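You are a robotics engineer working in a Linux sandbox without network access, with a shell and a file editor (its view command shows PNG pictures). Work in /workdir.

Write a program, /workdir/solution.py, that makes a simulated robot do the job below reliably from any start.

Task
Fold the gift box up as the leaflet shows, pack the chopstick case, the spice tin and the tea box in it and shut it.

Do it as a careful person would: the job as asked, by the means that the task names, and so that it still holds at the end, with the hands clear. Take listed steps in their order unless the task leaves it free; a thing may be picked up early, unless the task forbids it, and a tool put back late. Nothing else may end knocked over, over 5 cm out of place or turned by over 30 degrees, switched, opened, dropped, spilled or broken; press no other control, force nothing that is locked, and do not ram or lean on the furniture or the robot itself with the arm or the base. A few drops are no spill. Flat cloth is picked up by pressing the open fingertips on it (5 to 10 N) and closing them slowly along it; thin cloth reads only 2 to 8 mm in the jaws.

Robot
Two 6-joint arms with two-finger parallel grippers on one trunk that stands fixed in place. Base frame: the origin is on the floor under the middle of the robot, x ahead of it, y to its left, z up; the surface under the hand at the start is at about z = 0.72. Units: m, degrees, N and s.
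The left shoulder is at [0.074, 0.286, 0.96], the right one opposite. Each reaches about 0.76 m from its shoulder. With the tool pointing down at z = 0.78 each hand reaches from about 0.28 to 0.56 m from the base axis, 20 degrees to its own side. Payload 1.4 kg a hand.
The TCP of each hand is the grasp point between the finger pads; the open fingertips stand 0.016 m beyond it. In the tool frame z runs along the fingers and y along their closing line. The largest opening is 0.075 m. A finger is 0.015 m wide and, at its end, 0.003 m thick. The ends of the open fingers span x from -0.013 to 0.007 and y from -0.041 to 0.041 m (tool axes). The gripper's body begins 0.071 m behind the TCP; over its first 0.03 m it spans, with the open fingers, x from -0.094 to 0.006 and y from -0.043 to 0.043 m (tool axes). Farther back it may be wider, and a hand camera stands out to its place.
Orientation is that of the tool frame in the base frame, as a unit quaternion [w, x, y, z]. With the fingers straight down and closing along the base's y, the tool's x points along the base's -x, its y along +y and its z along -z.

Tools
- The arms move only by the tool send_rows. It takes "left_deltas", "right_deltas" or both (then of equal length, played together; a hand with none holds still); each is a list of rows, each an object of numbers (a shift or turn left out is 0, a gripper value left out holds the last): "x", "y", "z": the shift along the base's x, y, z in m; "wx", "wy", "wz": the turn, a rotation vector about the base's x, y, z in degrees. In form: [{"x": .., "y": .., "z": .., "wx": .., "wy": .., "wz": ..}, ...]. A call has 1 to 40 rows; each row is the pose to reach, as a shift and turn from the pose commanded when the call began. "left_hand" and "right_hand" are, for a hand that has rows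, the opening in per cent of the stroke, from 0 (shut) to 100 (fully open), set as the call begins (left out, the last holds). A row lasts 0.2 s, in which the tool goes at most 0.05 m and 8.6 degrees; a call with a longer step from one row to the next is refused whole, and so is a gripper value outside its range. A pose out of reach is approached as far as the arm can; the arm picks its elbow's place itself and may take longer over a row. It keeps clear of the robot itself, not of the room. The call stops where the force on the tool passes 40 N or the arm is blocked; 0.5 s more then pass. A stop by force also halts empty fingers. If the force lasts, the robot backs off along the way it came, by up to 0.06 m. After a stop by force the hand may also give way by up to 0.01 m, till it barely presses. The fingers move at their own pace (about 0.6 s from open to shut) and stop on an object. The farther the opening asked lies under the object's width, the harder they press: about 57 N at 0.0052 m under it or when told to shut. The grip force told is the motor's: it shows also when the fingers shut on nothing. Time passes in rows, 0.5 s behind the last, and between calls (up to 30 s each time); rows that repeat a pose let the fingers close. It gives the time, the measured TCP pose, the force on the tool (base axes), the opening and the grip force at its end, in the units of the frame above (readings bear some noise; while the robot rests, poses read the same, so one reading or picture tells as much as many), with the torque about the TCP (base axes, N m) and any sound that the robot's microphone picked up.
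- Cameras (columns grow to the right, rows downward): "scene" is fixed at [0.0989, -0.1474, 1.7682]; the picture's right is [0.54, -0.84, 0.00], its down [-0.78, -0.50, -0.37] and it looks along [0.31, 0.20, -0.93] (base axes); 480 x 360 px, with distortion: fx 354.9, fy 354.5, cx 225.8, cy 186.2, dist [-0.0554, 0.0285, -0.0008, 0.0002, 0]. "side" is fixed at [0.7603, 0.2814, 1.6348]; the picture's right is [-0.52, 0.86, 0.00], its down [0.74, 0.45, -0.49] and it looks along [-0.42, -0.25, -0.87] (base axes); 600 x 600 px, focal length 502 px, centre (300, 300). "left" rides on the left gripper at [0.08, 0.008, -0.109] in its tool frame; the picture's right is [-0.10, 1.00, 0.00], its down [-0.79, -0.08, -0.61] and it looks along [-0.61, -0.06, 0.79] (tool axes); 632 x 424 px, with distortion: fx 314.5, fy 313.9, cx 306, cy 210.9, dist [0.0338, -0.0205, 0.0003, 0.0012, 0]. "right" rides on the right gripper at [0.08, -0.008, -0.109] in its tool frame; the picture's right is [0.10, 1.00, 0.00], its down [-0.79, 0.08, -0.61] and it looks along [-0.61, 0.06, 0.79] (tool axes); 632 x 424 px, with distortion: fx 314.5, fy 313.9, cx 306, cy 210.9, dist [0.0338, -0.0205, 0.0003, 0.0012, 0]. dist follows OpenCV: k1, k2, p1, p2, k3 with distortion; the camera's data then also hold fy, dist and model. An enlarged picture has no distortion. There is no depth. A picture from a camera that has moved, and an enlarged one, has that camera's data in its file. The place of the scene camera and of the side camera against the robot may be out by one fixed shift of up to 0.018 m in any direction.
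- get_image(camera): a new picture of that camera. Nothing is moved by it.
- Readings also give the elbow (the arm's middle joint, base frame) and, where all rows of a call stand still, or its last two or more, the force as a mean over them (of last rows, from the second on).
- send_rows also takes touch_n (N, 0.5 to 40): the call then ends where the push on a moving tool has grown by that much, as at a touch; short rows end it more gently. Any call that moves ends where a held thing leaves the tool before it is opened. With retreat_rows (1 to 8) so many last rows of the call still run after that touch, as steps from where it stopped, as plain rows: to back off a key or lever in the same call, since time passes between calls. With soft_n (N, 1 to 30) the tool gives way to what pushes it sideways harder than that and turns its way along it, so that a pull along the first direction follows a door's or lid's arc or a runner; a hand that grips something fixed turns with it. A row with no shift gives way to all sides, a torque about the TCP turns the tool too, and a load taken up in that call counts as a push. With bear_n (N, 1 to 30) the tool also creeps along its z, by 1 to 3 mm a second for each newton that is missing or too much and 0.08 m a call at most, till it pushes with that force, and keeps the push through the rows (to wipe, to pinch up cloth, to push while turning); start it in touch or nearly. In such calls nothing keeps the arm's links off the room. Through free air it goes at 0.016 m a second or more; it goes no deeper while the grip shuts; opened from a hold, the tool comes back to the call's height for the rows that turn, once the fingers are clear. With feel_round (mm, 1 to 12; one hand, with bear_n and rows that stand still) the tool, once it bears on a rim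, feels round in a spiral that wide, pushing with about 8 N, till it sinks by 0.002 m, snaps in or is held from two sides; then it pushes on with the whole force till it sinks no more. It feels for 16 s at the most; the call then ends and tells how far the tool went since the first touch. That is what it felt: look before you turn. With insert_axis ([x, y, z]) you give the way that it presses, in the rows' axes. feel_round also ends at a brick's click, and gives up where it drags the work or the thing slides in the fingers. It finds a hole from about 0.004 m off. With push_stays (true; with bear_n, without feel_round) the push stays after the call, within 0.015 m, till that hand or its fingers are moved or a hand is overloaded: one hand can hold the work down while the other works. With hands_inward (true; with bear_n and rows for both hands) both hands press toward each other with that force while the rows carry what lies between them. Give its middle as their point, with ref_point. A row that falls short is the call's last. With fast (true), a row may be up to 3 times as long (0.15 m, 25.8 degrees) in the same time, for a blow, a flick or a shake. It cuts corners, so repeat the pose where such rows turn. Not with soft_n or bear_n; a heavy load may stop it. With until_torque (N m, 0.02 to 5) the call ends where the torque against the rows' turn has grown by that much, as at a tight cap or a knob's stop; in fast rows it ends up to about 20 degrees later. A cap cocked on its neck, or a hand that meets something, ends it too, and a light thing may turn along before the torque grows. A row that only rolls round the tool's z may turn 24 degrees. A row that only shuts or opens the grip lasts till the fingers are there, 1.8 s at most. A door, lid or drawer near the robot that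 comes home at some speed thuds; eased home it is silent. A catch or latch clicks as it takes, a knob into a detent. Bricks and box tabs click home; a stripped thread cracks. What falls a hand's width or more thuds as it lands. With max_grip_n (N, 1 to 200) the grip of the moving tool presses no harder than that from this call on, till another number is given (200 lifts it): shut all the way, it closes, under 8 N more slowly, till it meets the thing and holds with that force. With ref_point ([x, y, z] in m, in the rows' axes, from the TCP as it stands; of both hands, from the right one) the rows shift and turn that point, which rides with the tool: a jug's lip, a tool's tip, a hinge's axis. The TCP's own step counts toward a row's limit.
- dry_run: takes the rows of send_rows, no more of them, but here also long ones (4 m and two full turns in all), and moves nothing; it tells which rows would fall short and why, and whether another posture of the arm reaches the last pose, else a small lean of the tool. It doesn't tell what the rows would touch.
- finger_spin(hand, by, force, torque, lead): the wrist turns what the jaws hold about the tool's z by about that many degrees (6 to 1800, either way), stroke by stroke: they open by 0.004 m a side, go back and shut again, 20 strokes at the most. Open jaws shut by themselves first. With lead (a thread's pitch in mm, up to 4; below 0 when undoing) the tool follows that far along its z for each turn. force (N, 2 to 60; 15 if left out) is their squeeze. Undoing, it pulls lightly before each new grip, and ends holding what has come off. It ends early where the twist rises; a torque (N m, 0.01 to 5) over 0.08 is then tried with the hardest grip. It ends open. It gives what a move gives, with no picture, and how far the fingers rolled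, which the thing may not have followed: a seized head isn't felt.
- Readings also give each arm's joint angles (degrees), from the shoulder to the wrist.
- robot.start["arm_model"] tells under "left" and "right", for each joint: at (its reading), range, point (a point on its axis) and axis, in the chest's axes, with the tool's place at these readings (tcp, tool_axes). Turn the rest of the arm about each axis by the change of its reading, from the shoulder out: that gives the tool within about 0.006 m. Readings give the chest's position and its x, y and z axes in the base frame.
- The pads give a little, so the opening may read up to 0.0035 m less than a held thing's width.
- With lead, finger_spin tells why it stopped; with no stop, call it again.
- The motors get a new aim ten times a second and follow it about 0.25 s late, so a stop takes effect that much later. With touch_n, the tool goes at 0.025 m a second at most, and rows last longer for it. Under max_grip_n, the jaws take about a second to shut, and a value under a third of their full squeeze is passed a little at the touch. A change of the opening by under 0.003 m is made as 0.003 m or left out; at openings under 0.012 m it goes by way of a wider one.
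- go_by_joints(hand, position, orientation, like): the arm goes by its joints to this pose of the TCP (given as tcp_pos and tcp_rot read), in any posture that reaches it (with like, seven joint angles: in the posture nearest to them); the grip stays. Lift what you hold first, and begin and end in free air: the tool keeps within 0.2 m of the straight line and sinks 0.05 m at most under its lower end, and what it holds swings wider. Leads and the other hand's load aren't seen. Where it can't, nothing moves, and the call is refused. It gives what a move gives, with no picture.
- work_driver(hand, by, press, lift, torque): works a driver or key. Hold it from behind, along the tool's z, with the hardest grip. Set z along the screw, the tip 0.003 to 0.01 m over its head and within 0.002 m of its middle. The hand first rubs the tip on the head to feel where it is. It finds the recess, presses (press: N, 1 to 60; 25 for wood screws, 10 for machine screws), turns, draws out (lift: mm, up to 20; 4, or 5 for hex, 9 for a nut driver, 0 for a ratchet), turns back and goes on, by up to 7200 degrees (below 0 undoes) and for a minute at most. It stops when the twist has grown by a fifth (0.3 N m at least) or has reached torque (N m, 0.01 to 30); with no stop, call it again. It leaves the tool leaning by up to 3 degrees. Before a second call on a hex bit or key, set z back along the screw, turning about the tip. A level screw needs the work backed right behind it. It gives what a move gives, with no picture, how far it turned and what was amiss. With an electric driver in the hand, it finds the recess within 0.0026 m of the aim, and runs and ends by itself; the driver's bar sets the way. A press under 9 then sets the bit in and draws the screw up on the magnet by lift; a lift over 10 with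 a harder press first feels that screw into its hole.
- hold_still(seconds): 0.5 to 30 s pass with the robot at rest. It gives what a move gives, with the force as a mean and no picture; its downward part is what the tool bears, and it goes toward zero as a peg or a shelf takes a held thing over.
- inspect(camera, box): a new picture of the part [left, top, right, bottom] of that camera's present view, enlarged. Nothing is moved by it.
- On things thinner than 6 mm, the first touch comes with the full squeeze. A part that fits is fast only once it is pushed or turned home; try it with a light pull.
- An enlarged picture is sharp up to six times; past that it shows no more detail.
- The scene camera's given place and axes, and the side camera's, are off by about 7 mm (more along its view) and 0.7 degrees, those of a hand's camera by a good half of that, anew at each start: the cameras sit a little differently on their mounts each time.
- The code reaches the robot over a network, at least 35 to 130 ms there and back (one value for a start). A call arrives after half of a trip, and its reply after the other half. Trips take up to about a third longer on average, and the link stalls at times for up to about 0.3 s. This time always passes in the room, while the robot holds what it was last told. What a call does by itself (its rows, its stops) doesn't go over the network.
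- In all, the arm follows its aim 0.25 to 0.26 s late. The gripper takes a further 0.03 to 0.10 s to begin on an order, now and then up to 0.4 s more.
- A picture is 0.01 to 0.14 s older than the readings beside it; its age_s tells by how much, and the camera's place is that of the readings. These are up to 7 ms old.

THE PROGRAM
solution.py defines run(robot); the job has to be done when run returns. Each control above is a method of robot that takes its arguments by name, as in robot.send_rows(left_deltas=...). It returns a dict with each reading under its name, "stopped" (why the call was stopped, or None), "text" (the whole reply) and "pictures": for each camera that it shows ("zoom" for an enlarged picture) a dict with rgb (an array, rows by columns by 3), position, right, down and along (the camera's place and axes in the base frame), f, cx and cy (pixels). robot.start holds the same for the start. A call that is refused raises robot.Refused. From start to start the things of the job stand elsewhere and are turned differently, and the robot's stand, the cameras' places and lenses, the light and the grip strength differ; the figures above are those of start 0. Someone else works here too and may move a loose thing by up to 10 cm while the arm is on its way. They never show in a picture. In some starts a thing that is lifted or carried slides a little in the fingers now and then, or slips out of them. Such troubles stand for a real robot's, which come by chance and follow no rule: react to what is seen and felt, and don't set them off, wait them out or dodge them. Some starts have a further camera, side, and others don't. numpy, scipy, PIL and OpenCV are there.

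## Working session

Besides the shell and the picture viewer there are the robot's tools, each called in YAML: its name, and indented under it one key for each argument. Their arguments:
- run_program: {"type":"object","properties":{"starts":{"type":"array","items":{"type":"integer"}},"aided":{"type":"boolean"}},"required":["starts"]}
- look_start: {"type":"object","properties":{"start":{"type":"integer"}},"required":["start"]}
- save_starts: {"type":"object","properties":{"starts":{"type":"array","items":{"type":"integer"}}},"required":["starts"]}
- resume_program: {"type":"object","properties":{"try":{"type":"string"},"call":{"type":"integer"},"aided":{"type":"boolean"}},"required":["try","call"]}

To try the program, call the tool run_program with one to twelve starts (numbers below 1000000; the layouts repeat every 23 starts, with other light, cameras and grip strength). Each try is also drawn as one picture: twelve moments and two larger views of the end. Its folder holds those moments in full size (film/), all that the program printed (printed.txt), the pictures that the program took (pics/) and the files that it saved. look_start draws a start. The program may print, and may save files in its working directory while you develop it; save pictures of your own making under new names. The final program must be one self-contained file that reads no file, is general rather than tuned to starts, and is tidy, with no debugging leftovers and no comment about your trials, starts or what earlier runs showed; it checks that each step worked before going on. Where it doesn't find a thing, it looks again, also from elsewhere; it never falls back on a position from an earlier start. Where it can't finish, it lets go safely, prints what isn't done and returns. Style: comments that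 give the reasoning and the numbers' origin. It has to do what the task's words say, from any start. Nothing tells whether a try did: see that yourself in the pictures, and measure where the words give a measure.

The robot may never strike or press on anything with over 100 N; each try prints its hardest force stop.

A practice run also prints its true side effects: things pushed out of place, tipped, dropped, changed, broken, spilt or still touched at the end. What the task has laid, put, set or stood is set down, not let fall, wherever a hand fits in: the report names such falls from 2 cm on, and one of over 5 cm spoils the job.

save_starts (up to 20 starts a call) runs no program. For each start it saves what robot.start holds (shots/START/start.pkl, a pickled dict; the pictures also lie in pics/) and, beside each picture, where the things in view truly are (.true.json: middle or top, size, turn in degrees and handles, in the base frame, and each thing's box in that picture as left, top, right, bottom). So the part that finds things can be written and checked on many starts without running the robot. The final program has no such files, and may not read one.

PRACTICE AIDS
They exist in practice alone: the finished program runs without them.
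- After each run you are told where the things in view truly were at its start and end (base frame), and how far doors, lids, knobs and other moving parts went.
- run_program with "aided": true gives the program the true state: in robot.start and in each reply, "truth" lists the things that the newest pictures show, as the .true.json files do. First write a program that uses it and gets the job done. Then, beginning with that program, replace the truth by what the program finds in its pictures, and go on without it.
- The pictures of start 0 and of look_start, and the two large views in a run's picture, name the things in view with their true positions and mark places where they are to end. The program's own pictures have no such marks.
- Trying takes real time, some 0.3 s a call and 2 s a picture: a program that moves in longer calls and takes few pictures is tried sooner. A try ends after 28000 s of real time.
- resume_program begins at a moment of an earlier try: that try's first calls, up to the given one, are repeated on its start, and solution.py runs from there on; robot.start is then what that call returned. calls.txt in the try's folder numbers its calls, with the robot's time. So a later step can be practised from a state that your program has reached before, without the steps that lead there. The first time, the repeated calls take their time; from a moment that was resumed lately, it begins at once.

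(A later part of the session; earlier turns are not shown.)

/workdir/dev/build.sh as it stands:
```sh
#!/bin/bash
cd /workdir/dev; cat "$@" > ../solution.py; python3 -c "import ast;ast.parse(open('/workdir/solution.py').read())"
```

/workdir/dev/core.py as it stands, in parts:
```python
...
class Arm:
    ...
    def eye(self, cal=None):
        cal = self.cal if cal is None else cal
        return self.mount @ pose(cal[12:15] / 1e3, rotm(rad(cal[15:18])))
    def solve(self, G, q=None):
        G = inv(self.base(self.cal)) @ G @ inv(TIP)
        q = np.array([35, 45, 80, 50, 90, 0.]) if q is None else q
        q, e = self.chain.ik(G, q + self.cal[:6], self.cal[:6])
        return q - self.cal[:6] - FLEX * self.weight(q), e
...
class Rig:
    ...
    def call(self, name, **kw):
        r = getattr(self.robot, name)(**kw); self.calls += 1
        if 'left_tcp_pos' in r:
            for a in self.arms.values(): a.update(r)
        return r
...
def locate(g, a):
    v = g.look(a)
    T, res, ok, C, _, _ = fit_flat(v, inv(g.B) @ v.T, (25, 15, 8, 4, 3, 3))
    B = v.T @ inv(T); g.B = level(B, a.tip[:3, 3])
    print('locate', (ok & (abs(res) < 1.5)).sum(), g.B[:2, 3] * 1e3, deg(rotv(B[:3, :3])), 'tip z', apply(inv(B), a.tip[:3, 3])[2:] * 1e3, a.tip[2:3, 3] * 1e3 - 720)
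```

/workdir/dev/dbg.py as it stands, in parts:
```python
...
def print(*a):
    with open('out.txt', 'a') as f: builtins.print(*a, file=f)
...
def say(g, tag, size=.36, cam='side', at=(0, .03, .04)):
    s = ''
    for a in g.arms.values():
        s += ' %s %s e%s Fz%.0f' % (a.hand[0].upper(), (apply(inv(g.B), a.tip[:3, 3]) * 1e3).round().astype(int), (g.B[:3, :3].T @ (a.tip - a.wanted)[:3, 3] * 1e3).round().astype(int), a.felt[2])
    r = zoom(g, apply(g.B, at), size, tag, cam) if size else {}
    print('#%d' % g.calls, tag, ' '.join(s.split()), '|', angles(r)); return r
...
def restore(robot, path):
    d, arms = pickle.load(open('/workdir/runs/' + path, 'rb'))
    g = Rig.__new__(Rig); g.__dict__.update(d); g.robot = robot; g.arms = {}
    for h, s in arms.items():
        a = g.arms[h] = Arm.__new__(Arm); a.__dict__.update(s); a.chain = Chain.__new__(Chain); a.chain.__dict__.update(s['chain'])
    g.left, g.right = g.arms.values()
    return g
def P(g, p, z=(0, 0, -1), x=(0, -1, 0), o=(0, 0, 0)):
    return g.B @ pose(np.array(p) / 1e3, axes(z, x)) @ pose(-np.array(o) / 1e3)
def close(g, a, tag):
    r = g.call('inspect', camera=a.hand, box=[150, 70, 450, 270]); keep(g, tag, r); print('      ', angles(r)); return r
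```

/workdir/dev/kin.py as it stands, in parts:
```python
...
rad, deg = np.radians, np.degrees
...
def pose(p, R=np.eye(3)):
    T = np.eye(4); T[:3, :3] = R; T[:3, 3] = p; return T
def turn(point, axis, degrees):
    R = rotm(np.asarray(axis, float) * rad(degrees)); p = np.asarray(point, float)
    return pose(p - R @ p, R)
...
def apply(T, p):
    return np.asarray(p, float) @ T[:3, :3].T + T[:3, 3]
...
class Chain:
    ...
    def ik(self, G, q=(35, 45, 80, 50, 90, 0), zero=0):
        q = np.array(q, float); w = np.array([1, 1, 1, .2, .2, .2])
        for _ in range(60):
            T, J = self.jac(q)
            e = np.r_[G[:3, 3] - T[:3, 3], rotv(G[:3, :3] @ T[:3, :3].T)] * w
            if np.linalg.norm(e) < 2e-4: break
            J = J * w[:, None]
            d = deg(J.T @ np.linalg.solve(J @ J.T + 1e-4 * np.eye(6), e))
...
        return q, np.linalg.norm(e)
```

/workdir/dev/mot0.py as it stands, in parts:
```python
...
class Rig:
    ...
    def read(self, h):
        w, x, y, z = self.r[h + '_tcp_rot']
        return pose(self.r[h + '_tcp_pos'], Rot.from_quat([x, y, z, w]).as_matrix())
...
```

View /workdir/dev/t.png

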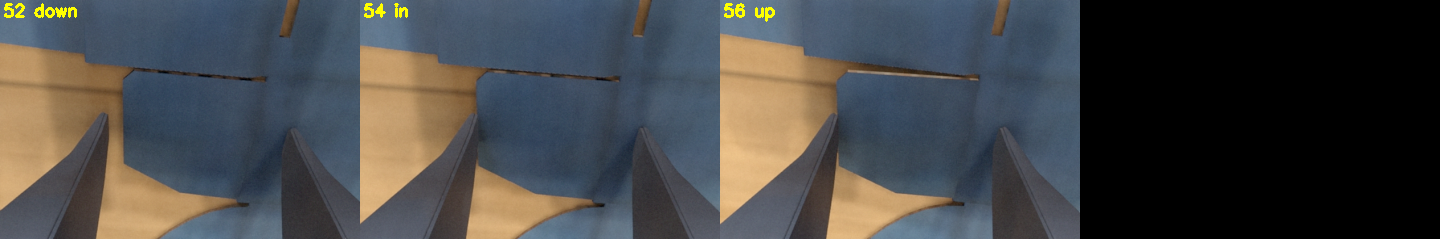

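```bash
cd /workdir
cat > dev/e3.py <<'E'
def run(robot):
    g = restore(robot, '006_start4/cp_cal.pkl'); L, R = g.left, g.right
    F = lambda z: [0, 0, z]
    Q = lambda z: P(g, (-110, 82, z))
    g.move({L: Q(40)}, grip={L: .07}); locate(g, L)
    g.move({L: Q(1)}, v=.05)
    g.move({L: Q(1)}, force={L: F(-12)})
    g.move({L: [Q(1)] * 8}, force={L: F(-12)}, grip={L: .03}, max_grip_n=8); say(g, 'in %.4f' % L.width, 0)
    T = L.wanted; A = apply(g.B, [-.08, 0, 0])
    for an in (15, 30, 40):
        g.move({L: turn(A, g.B[:3, 1], an) @ T}, force={L: F(-10)}, w=15); say(g, 'up %.4f' % L.width, 0); close(g, L, 'up')
    g.move({L: L.wanted}, force={L: F(-10)}, grip={L: .075}, max_grip_n=200); close(g, L, 'open')
    g.move({L: pose([0, 0, .08]) @ L.wanted}); close(g, L, 'off')
    g.move({R: P(g, (0, 85, 40), (-.5, .2, -1))}); g.move({R: P(g, (0, 85, 3), (-.5, .2, -1))}, v=.05); g.move({R: R.wanted}, force={R: F(-10)}, hold=[R])
    def arc(an, r=42): return P(g, (-88.4 - r * np.cos(rad(an)) - 3 * np.sin(rad(an)), 82, max(3, r * np.sin(rad(an)) - 3 * np.cos(rad(an)))), (.9 if an < 100 else .5, 0, -1))
    g.move({L: P(g, (-170, 82, 70), (.9, 0, -1))}, grip={L: 0}); g.move({L: [arc(5, 70), arc(5)]}, v=.05)
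    for a0, a1 in ((5, 60), (30, 90), (50, 120), (60, 150), (60, 170)):
        g.move({L: [arc(a) for a in np.arange(a0, a1 + 1, 5)]}, v=.04); say(g, 'push %d' % a1, 0); close(g, L, 'push')
        g.move({L: [arc(a) for a in np.arange(a1, a0 - 20, -10)]}, v=.08); close(g, L, 'back')
    for t in (3, 10, 30):
        g.call('hold_still', seconds=t); close(g, L, 'wait')
E
dev/build.sh kin.py vis0.py core.py dbg.py e3.py
```

```text
(no output)
```

resume_program:
  try: "006_start4"
  call: 47
  aided: true

```text
start 4: the program crashed; ended at 84 s after 13 calls; force stops 0; side effects: gift box back is still touched; picture: runs/011_start4/film.png
truly, at the start (base frame, m): gift box middle [0.332, 0.069, 0.721], turned -90.0 degrees; chopstick case middle [0.431, 0.337, 0.728], turned 170.0 degrees; gift box inside top [0.336, 0.069, 0.722], turned -90.0 degrees; spice tin middle [0.288, -0.252, 0.729], turned 9.0 degrees; tea box middle [0.471, -0.228, 0.729], turned 17.0 degrees; gift box right inner wall middle [0.332, -0.119, 0.721], turned to 0.0 degrees (shut 90.0, open 0.0); gift box right wall top middle [0.332, -0.087, 0.721], turned to 0.0 degrees (shut 90.0, open 0.0); gift box right outer wall middle [0.332, -0.053, 0.721], turned to -0.0 degrees (shut 90.0, open 0.0); gift box left outer wall middle [0.333, 0.191, 0.721], turned to -0.0 degrees (shut 90.0, open 0.0); gift box left back ear middle [0.418, 0.182, 0.721], turned to 0.0 degrees (shut 90.0, open 0.0); gift box back wall middle [0.419, 0.068, 0.721], turned to -0.0 degrees (shut 90.0, open 0.0); gift box right front ear middle [0.247, -0.044, 0.721], turned to -0.0 degrees (shut 90.0, open 0.0); gift box left wall top middle [0.333, 0.224, 0.721], turned to 0.0 degrees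 (shut 90.0, open 0.0); gift box right back ear middle [0.417, -0.045, 0.721], turned to 0.0 degrees (shut 90.0, open 0.0); gift box left front ear middle [0.247, 0.182, 0.721], turned to -0.0 degrees (shut 90.0, open 0.0); gift box front wall middle [0.246, 0.069, 0.721], turned to 0.0 degrees (shut 90.0, open 0.0)
truly, at the end (base frame, m): gift box middle [0.334, 0.072, 0.721], turned -90.0 degrees; chopstick case middle [0.431, 0.337, 0.728], turned 170.0 degrees; gift box inside top [0.338, 0.072, 0.722], turned -90.0 degrees; spice tin middle [0.288, -0.252, 0.729], turned 9.0 degrees; tea box middle [0.471, -0.228, 0.729], turned 17.0 degrees; gift box left back ear middle [0.419, 0.185, 0.722], turned to 3.1 degrees (shut 90.0, open 0.0); gift box left outer wall middle [0.334, 0.194, 0.721], turned to 0.0 degrees (shut 90.0, open 0.0); gift box left lid wing middle [0.508, 0.178, 0.721], turned to 0.2 degrees (shut 90.0, open 0.0); gift box back wall middle [0.421, 0.072, 0.721], turned to -0.0 degrees (shut 90.0, open 0.0); gift box left wall top middle [0.334, 0.227, 0.721], turned to 0.0 degrees (shut 90.0, open 0.0); gift box left inner wall middle [0.334, 0.26, 0.721], turned to 0.0 degrees (shut 90.0, open 0.0); gift box lid middle [0.506, 0.072, 0.721], turned to 0.0 degrees (shut 90.0, open 0.0); gift box left front ear middle [0.248, 0.185, 0.721], turned to 0.0 degrees (shut 90.0, open 0.0); gift box front wall middle [0.247, 0.072, 0.721], turned to 0.0 degrees (shut 90.0, open 0.0); gift box tuck flap middle [0.589, 0.072, 0.721], turned to 0.0 degrees (shut 90.0, open 0.0); gift box right back ear middle [0.419, -0.041, 0.721], turned to 0.0 degrees (shut 90.0, open 0.0)
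truly, parts that move: gift box right inner wall turns from 90 (shut) to 0 (open) degrees: 0 at the start, 0 to 0 on the way, 0 at the end; gift box right wall top turns from 90 (shut) to 0 (open) degrees: 0 at the start, 0 to 0 on the way, 0 at the end; gift box right outer wall turns from 90 (shut) to 0 (open) degrees: -0 at the start, -0 to -0 on the way, -0 at the end; gift box left outer wall turns from 90 (shut) to 0 (open) degrees: -0 at the start, -0 to -0 on the way, 0 at the end; gift box left back ear turns from 90 (shut) to 0 (open) degrees: 0 at the start, 0 to 3.1 on the way, 3.1 at the end; gift box back wall turns from 90 (shut) to 0 (open) degrees: -0 at the start, -0 to -0 on the way, -0 at the end; gift box right front ear turns from 90 (shut) to 0 (open) degrees: -0 at the start, -0 to -0 on the way, -0 at the end; gift box left wall top turns from 90 (shut) to 0 (open) degrees: 0 at the start, 0 to 0 on the way, 0 at the end
Traceback (most recent call last):
  File "solution.py", line 373, in run
    g.move({L: pose([0, 0, .08]) @ L.wanted}); close(g, L, 'off')
    ~~~~~~^^^^^^^^^^^^^^^^^^^^^^^^^^^^^^^^^^^
  File "solution.py", line 234, in move
    if e > 3e-3: raise RuntimeError(('unreachable', a.hand, i, e, q))
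                 ^^^^^^^^^^^^^^^^^^^^^^^^^^^^^^^^^^^^^^^^^^^^^^^^^^^^
RuntimeError: ('unreachable', 'left', 0, np.float64(0.015315325552334216), array([ 31.4,  73.4,  43.8,  88.2, 126.4,  37.5]))
```

```bash
/workdir/dev/last 5 320 up open off push back
```

```text
011_start4
locate 128 [334.8  69.4] [ -0.2  -0.1 -90. ] tip z [41.8] [39.9]
#52 in 0.0624 L [-109 79 -2] e[ 1 -3 -3] Fz13 R [431 -67 179] e[ 1 -2 -1] Fz-2 | 
#53 up 0.0502 L [-108 79 6] e[ 1 -3 -3] Fz10 R [431 -67 179] e[ 1 -2 -1] Fz-2 | 
       lbe=3 | box 333 70 -90 tilt 0
#55 up 0.0304 L [-100 77 9] e[ 5 -5 -7] Fz9 R [431 -67 179] e[ 1 -2 -1] Fz-2 | 
       lbe=3 | box 334 72 -90 tilt 0
#57 up 0.0304 L [-98 74 13] e[ 4 -9 -7] Fz9 R [431 -67 179] e[ 1 -2 -1] Fz-2 | 
       lbe=3 | box 334 72 -90 tilt 0
       lbe=3 | box 334 72 -90 tilt 0
```

View /workdir/dev/t.png

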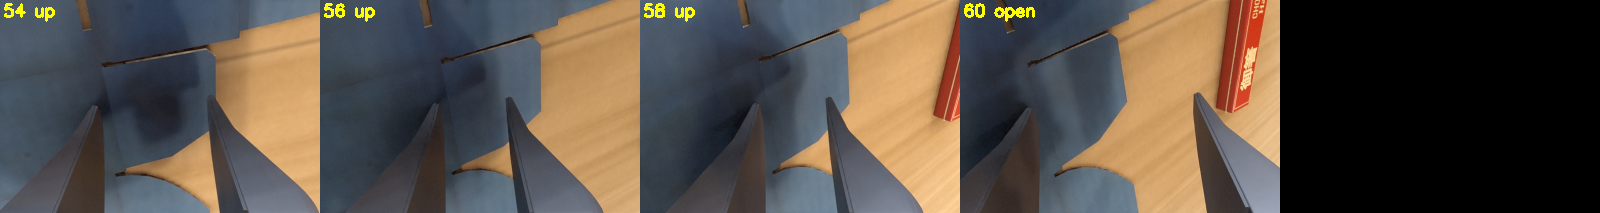

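```bash
cd /workdir; python3 - <<'E'
s=open('/workdir/dev/e3.py').read()
a=s.index("    g.move({L: Q(1)}, force");b=s.index("    g.move({L: pose([0, 0, .08])")
s=s[:a]+'''    for an in (7, 14, 28):
        g.move({L: Q(1)}, force={L: F(-12)})
        g.move({L: [Q(1)] * 8}, force={L: F(-12)}, grip={L: .03}, max_grip_n=8); print('in %.4f' % L.width); close(g, L, 'in')
        A = apply(g.B, [-.08, 0, 0])
        g.move({L: turn(A, g.B[:3, 1], an) @ Q(1)}, force={L: F(-10)}, w=15); print('up %.4f' % L.width); close(g, L, 'up')
        g.move({L: L.wanted}, force={L: F(-4)}, grip={L: .072}, max_grip_n=200); close(g, L, 'open')
'''+s[b:]
open('/workdir/dev/e3.py','w').write(s)
s=open('/workdir/dev/kin.py').read()
s=s.replace("""            d = deg(J.T @ np.linalg.solve(J @ J.T + 1e-4 * np.eye(6), e))
""","""            d = deg(J.T @ np.linalg.solve(J @ J.T + 1e-4 * np.eye(6), e))
            pinned = np.where(d > 0, q >= self.range[:, 1] + zero, q <= self.range[:, 0] + zero)
            if pinned.any():
                J = J * ~pinned; d = deg(J.T @ np.linalg.solve(J @ J.T + 1e-4 * np.eye(6), e))
            if abs(d).max() < 0.005: break
""")
open('/workdir/dev/kin.py','w').write(s)
E
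dev/build.sh kin.py vis0.py core.py dbg.py e3.py
```

```text
(no output)
```

resume_program:
  try: "006_start4"
  call: 47
  aided: true

```text
start 4: the program ran to its end; ended at 199 s after 57 calls; force stops 0; side effects: gift box back is still touched; picture: runs/012_start4/film.png
truly, at the start (base frame, m): gift box middle [0.332, 0.069, 0.721], turned -90.0 degrees; chopstick case middle [0.431, 0.337, 0.728], turned 170.0 degrees; gift box inside top [0.336, 0.069, 0.722], turned -90.0 degrees; spice tin middle [0.288, -0.252, 0.729], turned 9.0 degrees; tea box middle [0.471, -0.228, 0.729], turned 17.0 degrees; gift box right inner wall middle [0.332, -0.119, 0.721], turned to 0.0 degrees (shut 90.0, open 0.0); gift box right wall top middle [0.332, -0.087, 0.721], turned to 0.0 degrees (shut 90.0, open 0.0); gift box right outer wall middle [0.332, -0.053, 0.721], turned to -0.0 degrees (shut 90.0, open 0.0); gift box left outer wall middle [0.333, 0.191, 0.721], turned to -0.0 degrees (shut 90.0, open 0.0); gift box left back ear middle [0.418, 0.182, 0.721], turned to 0.0 degrees (shut 90.0, open 0.0); gift box back wall middle [0.419, 0.068, 0.721], turned to -0.0 degrees (shut 90.0, open 0.0); gift box right front ear middle [0.247, -0.044, 0.721], turned to -0.0 degrees (shut 90.0, open 0.0); gift box left wall top middle [0.333, 0.224, 0.721], turned to 0.0 degrees (shut 90.0, open 0.0); gift box right back ear middle [0.417, -0.045, 0.721], turned to 0.0 degrees (shut 90.0, open 0.0); gift box left front ear middle [0.247, 0.182, 0.721], turned to -0.0 degrees (shut 90.0, open 0.0); gift box front wall middle [0.246, 0.069, 0.721], turned to 0.0 degrees (shut 90.0, open 0.0)
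truly, at the end (base frame, m): gift box middle [0.334, 0.073, 0.721], turned -90.0 degrees; chopstick case middle [0.431, 0.337, 0.728], turned 170.0 degrees; gift box inside top [0.338, 0.073, 0.722], turned -90.0 degrees; spice tin middle [0.288, -0.252, 0.729], turned 9.0 degrees; tea box middle [0.471, -0.228, 0.729], turned 17.0 degrees; gift box back wall middle [0.422, 0.073, 0.721], turned to -0.0 degrees (shut 90.0, open 0.0); gift box left back ear middle [0.419, 0.186, 0.721], turned to 0.2 degrees (shut 90.0, open 0.0); gift box right back ear middle [0.42, -0.04, 0.721], turned to 0.0 degrees (shut 90.0, open 0.0); gift box left outer wall middle [0.334, 0.195, 0.721], turned to 0.0 degrees (shut 90.0, open 0.0); gift box left wall top middle [0.334, 0.228, 0.721], turned to 0.0 degrees (shut 90.0, open 0.0); gift box left lid wing middle [0.508, 0.179, 0.721], turned to 0.1 degrees (shut 90.0, open 0.0); gift box lid middle [0.507, 0.073, 0.721], turned to 0.0 degrees (shut 90.0, open 0.0); gift box right outer wall middle [0.335, -0.049, 0.721], turned to 0.0 degrees (shut 90.0, open 0.0); gift box left inner wall middle [0.334, 0.261, 0.721], turned to -0.0 degrees (shut 90.0, open 0.0); gift box right lid wing middle [0.509, -0.032, 0.721], turned to 0.0 degrees (shut 90.0, open 0.0); gift box front wall middle [0.248, 0.073, 0.721], turned to -0.0 degrees (shut 90.0, open 0.0)
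truly, parts that move: gift box right inner wall turns from 90 (shut) to 0 (open) degrees: 0 at the start, 0 to 0 on the way, 0 at the end; gift box right wall top turns from 90 (shut) to 0 (open) degrees: 0 at the start, 0 to 0 on the way, -0 at the end; gift box right outer wall turns from 90 (shut) to 0 (open) degrees: -0 at the start, -0 to -0 on the way, 0 at the end; gift box left outer wall turns from 90 (shut) to 0 (open) degrees: -0 at the start, -0 to -0 on the way, 0 at the end; gift box left back ear turns from 90 (shut) to 0 (open) degrees: 0 at the start, 0 to 9.6 on the way, 0.2 at the end; gift box back wall turns from 90 (shut) to 0 (open) degrees: -0 at the start, -0 to -0 on the way, -0 at the end; gift box right front ear turns from 90 (shut) to 0 (open) degrees: -0 at the start, -0 to -0 on the way, -0 at the end; gift box left wall top turns from 90 (shut) to 0 (open) degrees: 0 at the start, 0 to 0 on the way, 0 at the end
```

```bash
/workdir/dev/last 6 300 up open off push back
```

```text
012_start4
locate 140 [334.5  69.8] [ -0.2   0.2 -90. ] tip z [41.3] [39.4]
in 0.0624
        | box 333 69 -90 tilt 0
up 0.0620
       lbe=10 | box 333 69 -90 tilt 0
        | box 332 69 -90 tilt 0
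in 0.0620
        | box 333 71 -90 tilt 0
up 0.0442
        | box 333 71 -90 tilt 0
        | box 333 72 -90 tilt 0
in 0.0578
        | box 334 73 -90 tilt 0
up 0.0320
        | box 334 76 -90 tilt 0
        | box 334 76 -90 tilt 0
        | box 335 73 -90 tilt 0
   ! 74 ['right hand out of reach, approached as far as the arm can: row 16 (row 16: the arm would meet the other arm; short by 0.023 m and 1.0 degrees)']
#79 push 60 L [-111 82 35] e[1 0 0] Fz-2 R [26 74 0] e[ 26 -11 -3] Fz8 | 
        | box 334 73 -90 tilt 0
        | box 334 73 -90 tilt 0
#83 push 90 L [-92 81 41] e[-1 -1 -1] Fz-2 R [26 74 0] e[ 26 -11 -3] Fz8 | 
        | box 334 73 -90 tilt 0
        | box 334 73 -90 tilt 0
#87 push 120 L [-71 83 37] e[-1 1 -1] Fz2 R [26 74 0] e[ 26 -11 -3] Fz8 | 
        | box 334 73 -90 tilt 0
        | box 334 73 -90 tilt 0
#91 push 150 L [-54 83 23] e[0 1 0] Fz2 R [26 74 0] e[ 26 -11 -3] Fz8 | 
        | box 334 73 -90 tilt 0
        | box 334 73 -90 tilt 0
#95 push 170 L [-48 83 10] e[-1 1 0] Fz2 R [26 74 0] e[ 26 -11 -3] Fz6 | 
        | box 334 73 -90 tilt 0
        | box 334 73 -90 tilt 0
        | box 334 73 -90 tilt 0
        | box 334 73 -90 tilt 0
        | box 334 73 -90 tilt 0
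```

View /workdir/dev/t.png

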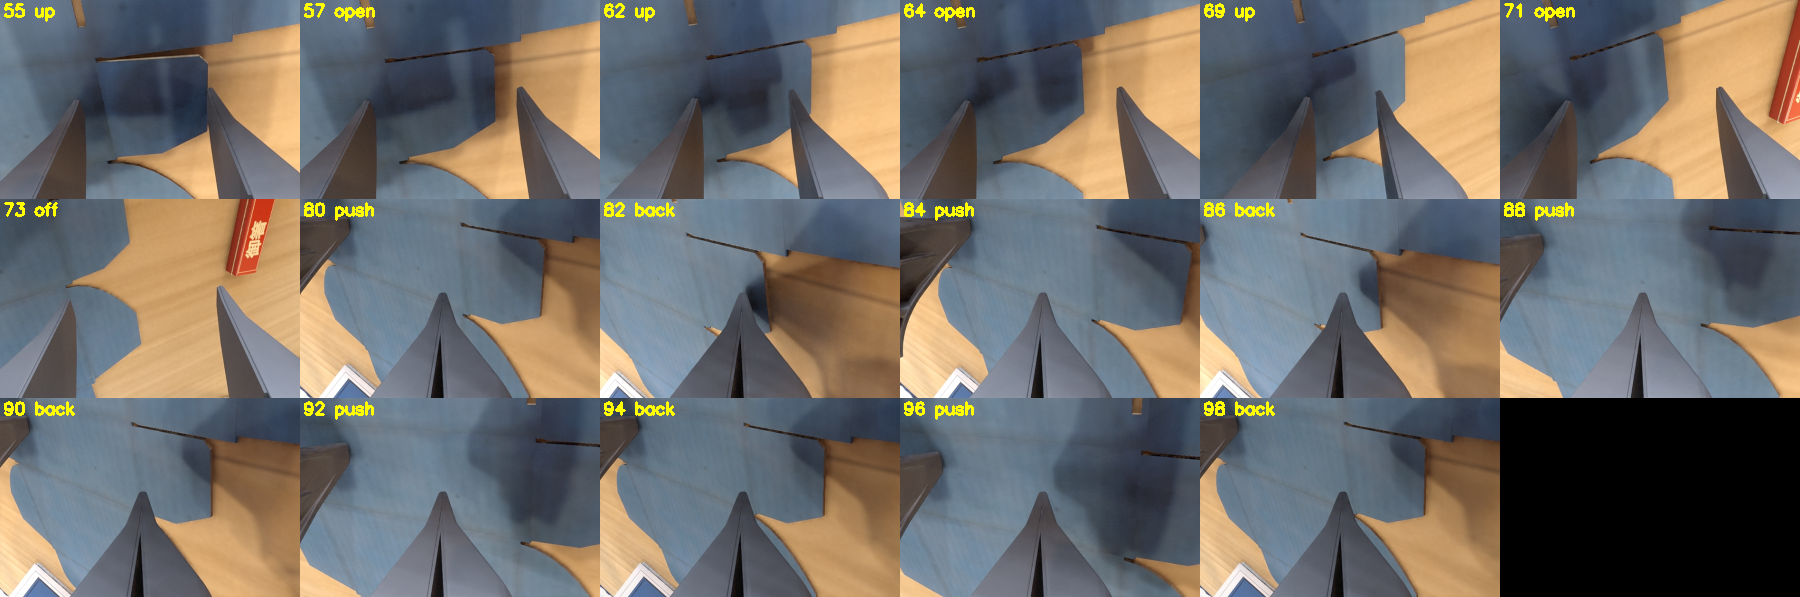

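```bash
cd /workdir && ls && ls dev runs && wc -l dev/*.py
```

```text
dev
pics
runs
shots
solution.py
start0
dev:
a2.py
a3.py
a4.py
a5.py
a6.py
a7.py
a8.py
build.sh
cal.pkl
core.py
dbg.py
e1.py
e2.py
e3.py
geom0.py
kin.py
last
leaf.png
leaf2.png
mot0.py
ov0.png
ov1.png
overview.py
rect0.py
sheet.py
t.png
vis0.py

runs:
003_start18
004_start4
005_start13
005_start4
006_start4
007_start4
008_start4
009_start4
010_start4
011_start4
012_start4
   12 dev/a2.py
   24 dev/a3.py
   30 dev/a4.py
   31 dev/a5.py
   23 dev/a6.py
   15 dev/a7.py
   17 dev/a8.py
  173 dev/core.py
   47 dev/dbg.py
   25 dev/e1.py
   30 dev/e2.py
   21 dev/e3.py
   31 dev/geom0.py
   61 dev/kin.py
   65 dev/mot0.py
   17 dev/overview.py
   17 dev/rect0.py
   23 dev/sheet.py
   83 dev/vis0.py
  745 total
```

```bash
cd /workdir && cat dev/kin.py dev/core.py
```

```text
import numpy as np, cv2, pickle
from scipy.spatial.transform import Rotation as Rot
rad, deg = np.radians, np.degrees
HANDS = ('left', 'right')
def unit(v):
    v = np.asarray(v, float); return v / np.linalg.norm(v)
def rotm(v):
    return cv2.Rodrigues(np.asarray(v, float))[0]
def rotv(R):
    return Rot.from_matrix(R).as_rotvec()
def pose(p, R=np.eye(3)):
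    T = np.eye(4); T[:3, :3] = R; T[:3, 3] = p; return T
def turn(point, axis, degrees):
    R = rotm(np.asarray(axis, float) * rad(degrees)); p = np.asarray(point, float)
    return pose(p - R @ p, R)
def inv(T):
    return pose(-T[:3, :3].T @ T[:3, 3], T[:3, :3].T)
def apply(T, p):
    return np.asarray(p, float) @ T[:3, :3].T + T[:3, 3]
def axes(z, x):
    z = unit(z); x = unit(np.asarray(x, float) - z * np.dot(x, z))
    return np.column_stack([x, np.cross(z, x), z])
def blend(A, B, t):
    return pose(A[:3, 3] + t * (B[:3, 3] - A[:3, 3]), rotm(t * rotv(B[:3, :3] @ A[:3, :3].T)) @ A[:3, :3])
def gap(A, B):
    return np.linalg.norm(A[:3, 3] - B[:3, 3]), deg(np.linalg.norm(rotv(A[:3, :3] @ B[:3, :3].T)))

class Chain:
    def __init__(self, start, hand):
        m = start['arm_model'][hand]; live = [0, 1, 3, 4, 5, 6]
        chest = np.array(start['chest position'])
        self.at = np.array(m['at'])[live]; self.range = np.array(m['range'])[live]
        self.range[2, 0] = 18
        self.point = np.array(m['point'])[live] + chest
        self.axis = np.array([unit(m['axis'][j]) for j in live])
        U, _, V = np.linalg.svd(np.array(m['tool_axes']).T)
        self.tool = pose(m['tcp'] + chest, U @ V)
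    def fk(self, q, full=False):
        T = np.eye(4); P = []; A = []
        for j in range(6):
            P.append(apply(T, self.point[j])); A.append(T[:3, :3] @ self.axis[j])
            T = T @ turn(self.point[j], self.axis[j], q[j] - self.at[j])
        T = T @ self.tool
        return (T, np.array(P), np.array(A)) if full else T
    def jac(self, q):
        T, P, A = self.fk(q, True)
        return T, np.vstack([np.cross(A, T[:3, 3] - P).T, A.T])
    def ik(self, G, q=(35, 45, 80, 50, 90, 0), zero=0):
        q = np.array(q, float); w = np.array([1, 1, 1, .2, .2, .2])
        for _ in range(60):
            T, J = self.jac(q)
            e = np.r_[G[:3, 3] - T[:3, 3], rotv(G[:3, :3] @ T[:3, :3].T)] * w
            if np.linalg.norm(e) < 2e-4: break
            J = J * w[:, None]
            d = deg(J.T @ np.linalg.solve(J @ J.T + 1e-4 * np.eye(6), e))
            pinned = np.where(d > 0, q >= self.range[:, 1] + zero, q <= self.range[:, 0] + zero)
            if pinned.any():
                J = J * ~pinned; d = deg(J.T @ np.linalg.solve(J @ J.T + 1e-4 * np.eye(6), e))
            if abs(d).max() < 0.005: break
            q = np.clip(q + d * min(1, 25 / abs(d).max()), self.range[:, 0] + zero, self.range[:, 1] + zero)
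        return q, np.linalg.norm(e)

TABLE = 0.72
TIP = pose([0, 0, 0.016])
STIFF = np.array([80, 80, 80, 15, 10, 10.]) * np.pi / 180
RUB = np.array([0.40, 0.62, 0.62, 0.80, 0.80, 1.0])
RUB_LOAD = np.array([0, 0.09, 0.08, 0.3, 1.1, 0])
SAG = np.array([0, -0.2, -0.12, -0.08, 0, 0])
FLEX = np.array([0, 0.065, 0.03, 0.45, 0.9, 0])
LASH = np.array([0.18, 0.09, 0.03, 0.05, 0.10, 0.11])
DOWN = axes([0, 0, -1], [-1, 0, 0])

class Arm:
    # joint zeros, base shift mm, base turn, camera shift mm, camera turn
    GUESS = np.array([0.] * 6 + [0, 0, 0, 0, -0.9, 0] + [0] * 6)
    SPREAD = np.array([1, 1, 1, 4, 3, 3] + [20, 20, 15, .4, .4, 1] + [3, 3, 4, .4, .4, .4])
    def __init__(self, start, hand):
        self.hand = hand; self.chain = Chain(start, hand); self.s = 1 if hand == 'left' else -1
        self.cal = self.GUESS.copy(); self.way = np.zeros(6); self.sights = []; self.tips = []
        self.update(start)
        self.sent = self.tcp.copy(); self.goal = self.q.copy(); self.force = np.zeros(3)
        self.mount = inv(self.tcp @ TIP) @ View(start['pictures'][hand]).T
        self.trim = np.zeros(6); self.rub = np.ones(6)
    def update(self, r):
        w, x, y, z = r[self.hand + '_tcp_rot']
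        self.tcp = pose(r[self.hand + '_tcp_pos'], Rot.from_quat([x, y, z, w]).as_matrix())
        q = np.array(r[self.hand + '_joint angles'])[[0, 1, 3, 4, 5, 6]]
        self.q = q; self.width = r[self.hand + '_grip_width']; self.felt = np.array(r[self.hand + '_ft_force'])
    def weight(self, q):
        T, P, A = self.chain.fk(q, True)
        at = np.array([P[0], (P[1] + P[2]) / 2, (P[2] + P[3]) / 2, P[4], P[5], apply(T, [-.035, 0, -.085])])
        m = np.array([0, 1.3, .9, .45, .35, .6])
        lever = np.array([m[j:] @ (at[j:] - P[j]) for j in range(6)])
        return 9.81 * (lever[:, 0] * A[:, 1] - lever[:, 1] * A[:, 0])
    def base(self, cal):
        return pose(cal[6:9] / 1e3) @ turn(self.chain.point[0], cal[9:12], 1.)
    def tip_at(self, q, way=0, cal=None, weight=None):
        cal = self.cal if cal is None else cal
        return self.base(cal) @ self.chain.fk(q + cal[:6] + FLEX * (self.weight(q) if weight is None else weight) - LASH * way) @ TIP
    @property
    def tip(self):
        return self.tip_at(self.q, self.way)
    @property
    def wanted(self):
        return self.tip_at(self.goal)
    def eye(self, cal=None):
        cal = self.cal if cal is None else cal
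        return self.mount @ pose(cal[12:15] / 1e3, rotm(rad(cal[15:18])))
    def solve(self, G, q=None):
        G = inv(self.base(self.cal)) @ G @ inv(TIP)
        q = np.array([35, 45, 80, 50, 90, 0.]) if q is None else q
        q, e = self.chain.ik(G, q + self.cal[:6], self.cal[:6])
        return q - self.cal[:6] - FLEX * self.weight(q), e
    def room(self, G, q=None):
        q, e = self.solve(G, q); r = self.chain.range
        return -1 if e > 1e-3 else min((q - r[:, 0]).min(), (r[:, 1] - q).min())
    def calibrate(self):
        def misfit(x):
            r = [(x - self.GUESS) / self.SPREAD]; eye = self.eye(x)
            for q, way, g, T, W in self.sights:
                E = inv(T) @ self.tip_at(q, way, x, g) @ eye
                e = W @ np.r_[E[:3, 3], rotv(E[:3, :3])]
                r.append(e / (1 + e @ e / 30) ** 0.25)
            for p, ray in self.tips:
                X = apply(inv(eye), p); r.append((X[:2] / X[2] - ray[:2]) / 0.002)
            return np.concatenate(r)
        from scipy.optimize import least_squares
        s = least_squares(misfit, self.cal, method='lm', xtol=1e-4, ftol=1e-4); self.cal = s.x
        return s.fun[18:18 + 6 * len(self.sights)].reshape(-1, 6)

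class Rig:
    def __init__(self, robot):
        self.robot = robot; self.arms = {h: Arm(robot.start, h) for h in HANDS}
        self.left, self.right = self.arms.values(); self.calls = 0
        self.fixed = {c: p for c, p in robot.start['pictures'].items()}
    def call(self, name, **kw):
        r = getattr(self.robot, name)(**kw); self.calls += 1
        if 'left_tcp_pos' in r:
            for a in self.arms.values(): a.update(r)
        return r
    def move(self, paths, v=0.15, w=35, grip={}, force={}, rest=1, hold=(), lead=1, **kw):
        paths = {a: [a.wanted] + ([p] if isinstance(p, np.ndarray) else list(p)) for a, p in paths.items()}
        n = max(2, *map(len, paths.values())); rows = {a: [] for a in paths}
        for p in paths.values(): p += [p[-1]] * (n - len(p))
        for i in range(n - 1):
            g = np.max([gap(p[i], p[i + 1]) for p in paths.values()], 0)
            k = max(1, int(np.ceil(max(g[0] / v, g[1] / w) / 0.2)))
            for a, p in paths.items(): rows[a] += [blend(p[i], p[i + 1], (j + 1) / k) for j in range(k)]
        for a, Ts in rows.items():
            F0, F1 = a.force, np.asarray(force.get(a, np.zeros(3)), float)
            stuck = a.goal.copy() if F0.any() else a.q - LASH * a.way
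            out = []
            for i, T in enumerate(Ts):
                q, e = a.solve(T, a.goal); a.goal = q
                if e > 3e-3: raise RuntimeError(('unreachable', a.hand, i, e, q))
                going = abs(q - stuck) > 0.12
                a.way = np.where(going, np.sign(q - stuck), a.way); stuck = np.where(going, q, stuck)
                F = F0 + (F1 - F0) * min(1, (i + 1) / min(4, len(Ts)))
                aim = q + SAG + a.trim + a.chain.jac(q)[1][:3].T @ F / STIFF
                out.append(a.chain.fk(aim + lead * a.way * (a.rub * (RUB + RUB_LOAD * abs(a.weight(q))) + LASH)))
            out += [out[-1]] * rest
            if hold: out.append(a.chain.fk(aim) if a in hold else out[-1])
            rows[a] = out; a.force = F1
        return self.play(rows, grip, **kw)
    def play(self, rows, grip, **kw):
        fine = {a: [a.sent] for a in rows}
        for step in zip(*rows.values()):
            g = np.max([gap(f[-1], T) for f, T in zip(fine.values(), step)], 0)
            k = int(max(g[0] / 0.049, g[1] / 8.4)) + 1
            for f, T in zip(fine.values(), step): f += [blend(f[-1], T, (j + 1) / k) for j in range(k)]
        for i in range(1, len(f), 40):
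            args = dict(kw)
            for a, f in fine.items():
                C = a.sent
                args[a.hand + '_deltas'] = [dict(zip(('x', 'y', 'z', 'wx', 'wy', 'wz'), map(float, np.r_[T[:3, 3] - C[:3, 3], deg(rotv(T[:3, :3] @ C[:3, :3].T))]))) for T in f[i:i + 40]]
                if a in grip: args[a.hand + '_hand'] = float(np.clip(grip[a] / 0.075 * 100, 0, 100))
            r = self.call('send_rows', **args)
            for a, f in fine.items(): a.sent = f[i:i + 40][-1]
            extra = [l for l in r['text'].split('\n') if not l.startswith(('time_s', 'left_', 'right_', 'chest', 'left joints allow', 'right joints allow'))]
            if extra or r['stopped']: print('   !', self.calls, extra)
            if r['stopped']:
                for a in rows: a.sent = a.tcp.copy(); a.goal = a.q.copy()
                break
        return r
    def look(self, arm):
        r = self.call('get_image', camera=arm.hand); v = View(r['pictures'][arm.hand])
        v.T = arm.tip @ arm.eye(); keep(self, arm.hand, r)
        return v

def park(a):
    return pose([.27, .36 * a.s, .9], DOWN)
def sight(g, a, B):
    v = g.look(a)
    T, res, ok, C, _, _ = fit_flat(v, inv(B) @ v.T, (50, 40, 25, 15, 8, 4, 3, 3)[2 * (len(a.sights) > 1):])
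    if (ok & (abs(res) < 1.5)).sum() < 70: print('poor sight', ok.sum()); return
    W = np.linalg.cholesky(np.linalg.inv(C + np.diag([.0004 ** 2] * 3 + [.002 ** 2] * 3))).T
    a.sights.append((a.q.copy(), a.way.copy(), a.weight(a.q), B @ T, W))
    return a.calibrate()
def calibrate(g, B):
    g.move({a: pose([.36, .3 * a.s, .84], DOWN) for a in g.arms.values()})
    for a in g.arms.values():
        wood = -1e9
        for k in range(5):
            v = g.look(a); wood = np.maximum(wood, woodness(v))
            P = [np.array([.0055, s * (a.width / 2 + .0015), -.001]) for s in (-1, 1)]
            t = [find_tip(wood, v.project(p, a.eye()), 0) for p in P]
            if all(x is not None for x in t):
                a.tips = list(zip(P, v.rays(t))); break
            g.move({a: pose([.02, .02 * a.s, 0]) @ a.wanted})
        else: print('no tips')
    g.move({a: park(a) for a in g.arms.values()}, grip={a: 0 for a in g.arms.values()})
    c = apply(B, [0, .05, 0]); rng = np.random.default_rng(0)
    for a in g.arms.values():
        C = []
        while len(C) < 40:
            z = unit([rng.uniform(-.4, .9), -a.s * rng.uniform(-.3, 1.1), -1]); an = rad(rng.uniform(-40, 140))
            R = axes(z, [-np.cos(an), a.s * np.sin(an), 0]); d = R @ [-.4, 0, .9]
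            G = pose(c + [*rng.uniform(-.06, .06, 2), 0] - d * rng.uniform(.22, .3) - R @ [.08, 0, -.125], R)
            if d[2] < -.6 and G[2, 3] > .79 and G[1, 3] * a.s > -.1 and G[0, 3] < .48 and a.room(G) > 12: C.append((G, a.solve(G)[0]))
        pick = [min(C, key=lambda c: abs(c[1] - a.q).sum())]
        while len(pick) < 8: pick.append(max(C, key=lambda c: min(np.linalg.norm(c[1] - p[1]) for p in pick)))
        while pick:
            pick.sort(key=lambda c: -abs(c[1] - a.q).max())
            g.move({a: pick.pop()[0]}, v=.2, w=40, rest=2); e = sight(g, a, B)
        print(a.hand, 'cal', a.cal, np.linalg.norm(a.calibrate(), axis=1))
        g.move({a: park(a)}, v=.2, w=40)
def level(B, at):
    p = apply(inv(B), at); R = rotm([0, 0, np.arctan2(B[1, 0], B[0, 0])])
    return pose([*(at - R @ p)[:2], TABLE], R)
def locate(g, a):
    v = g.look(a)
    T, res, ok, C, _, _ = fit_flat(v, inv(g.B) @ v.T, (25, 15, 8, 4, 3, 3))
    B = v.T @ inv(T); g.B = level(B, a.tip[:3, 3])
    print('locate', (ok & (abs(res) < 1.5)).sum(), g.B[:2, 3] * 1e3, deg(rotv(B[:3, :3])), 'tip z', apply(inv(B), a.tip[:3, 3])[2:] * 1e3, a.tip[2:3, 3] * 1e3 - 720)
```

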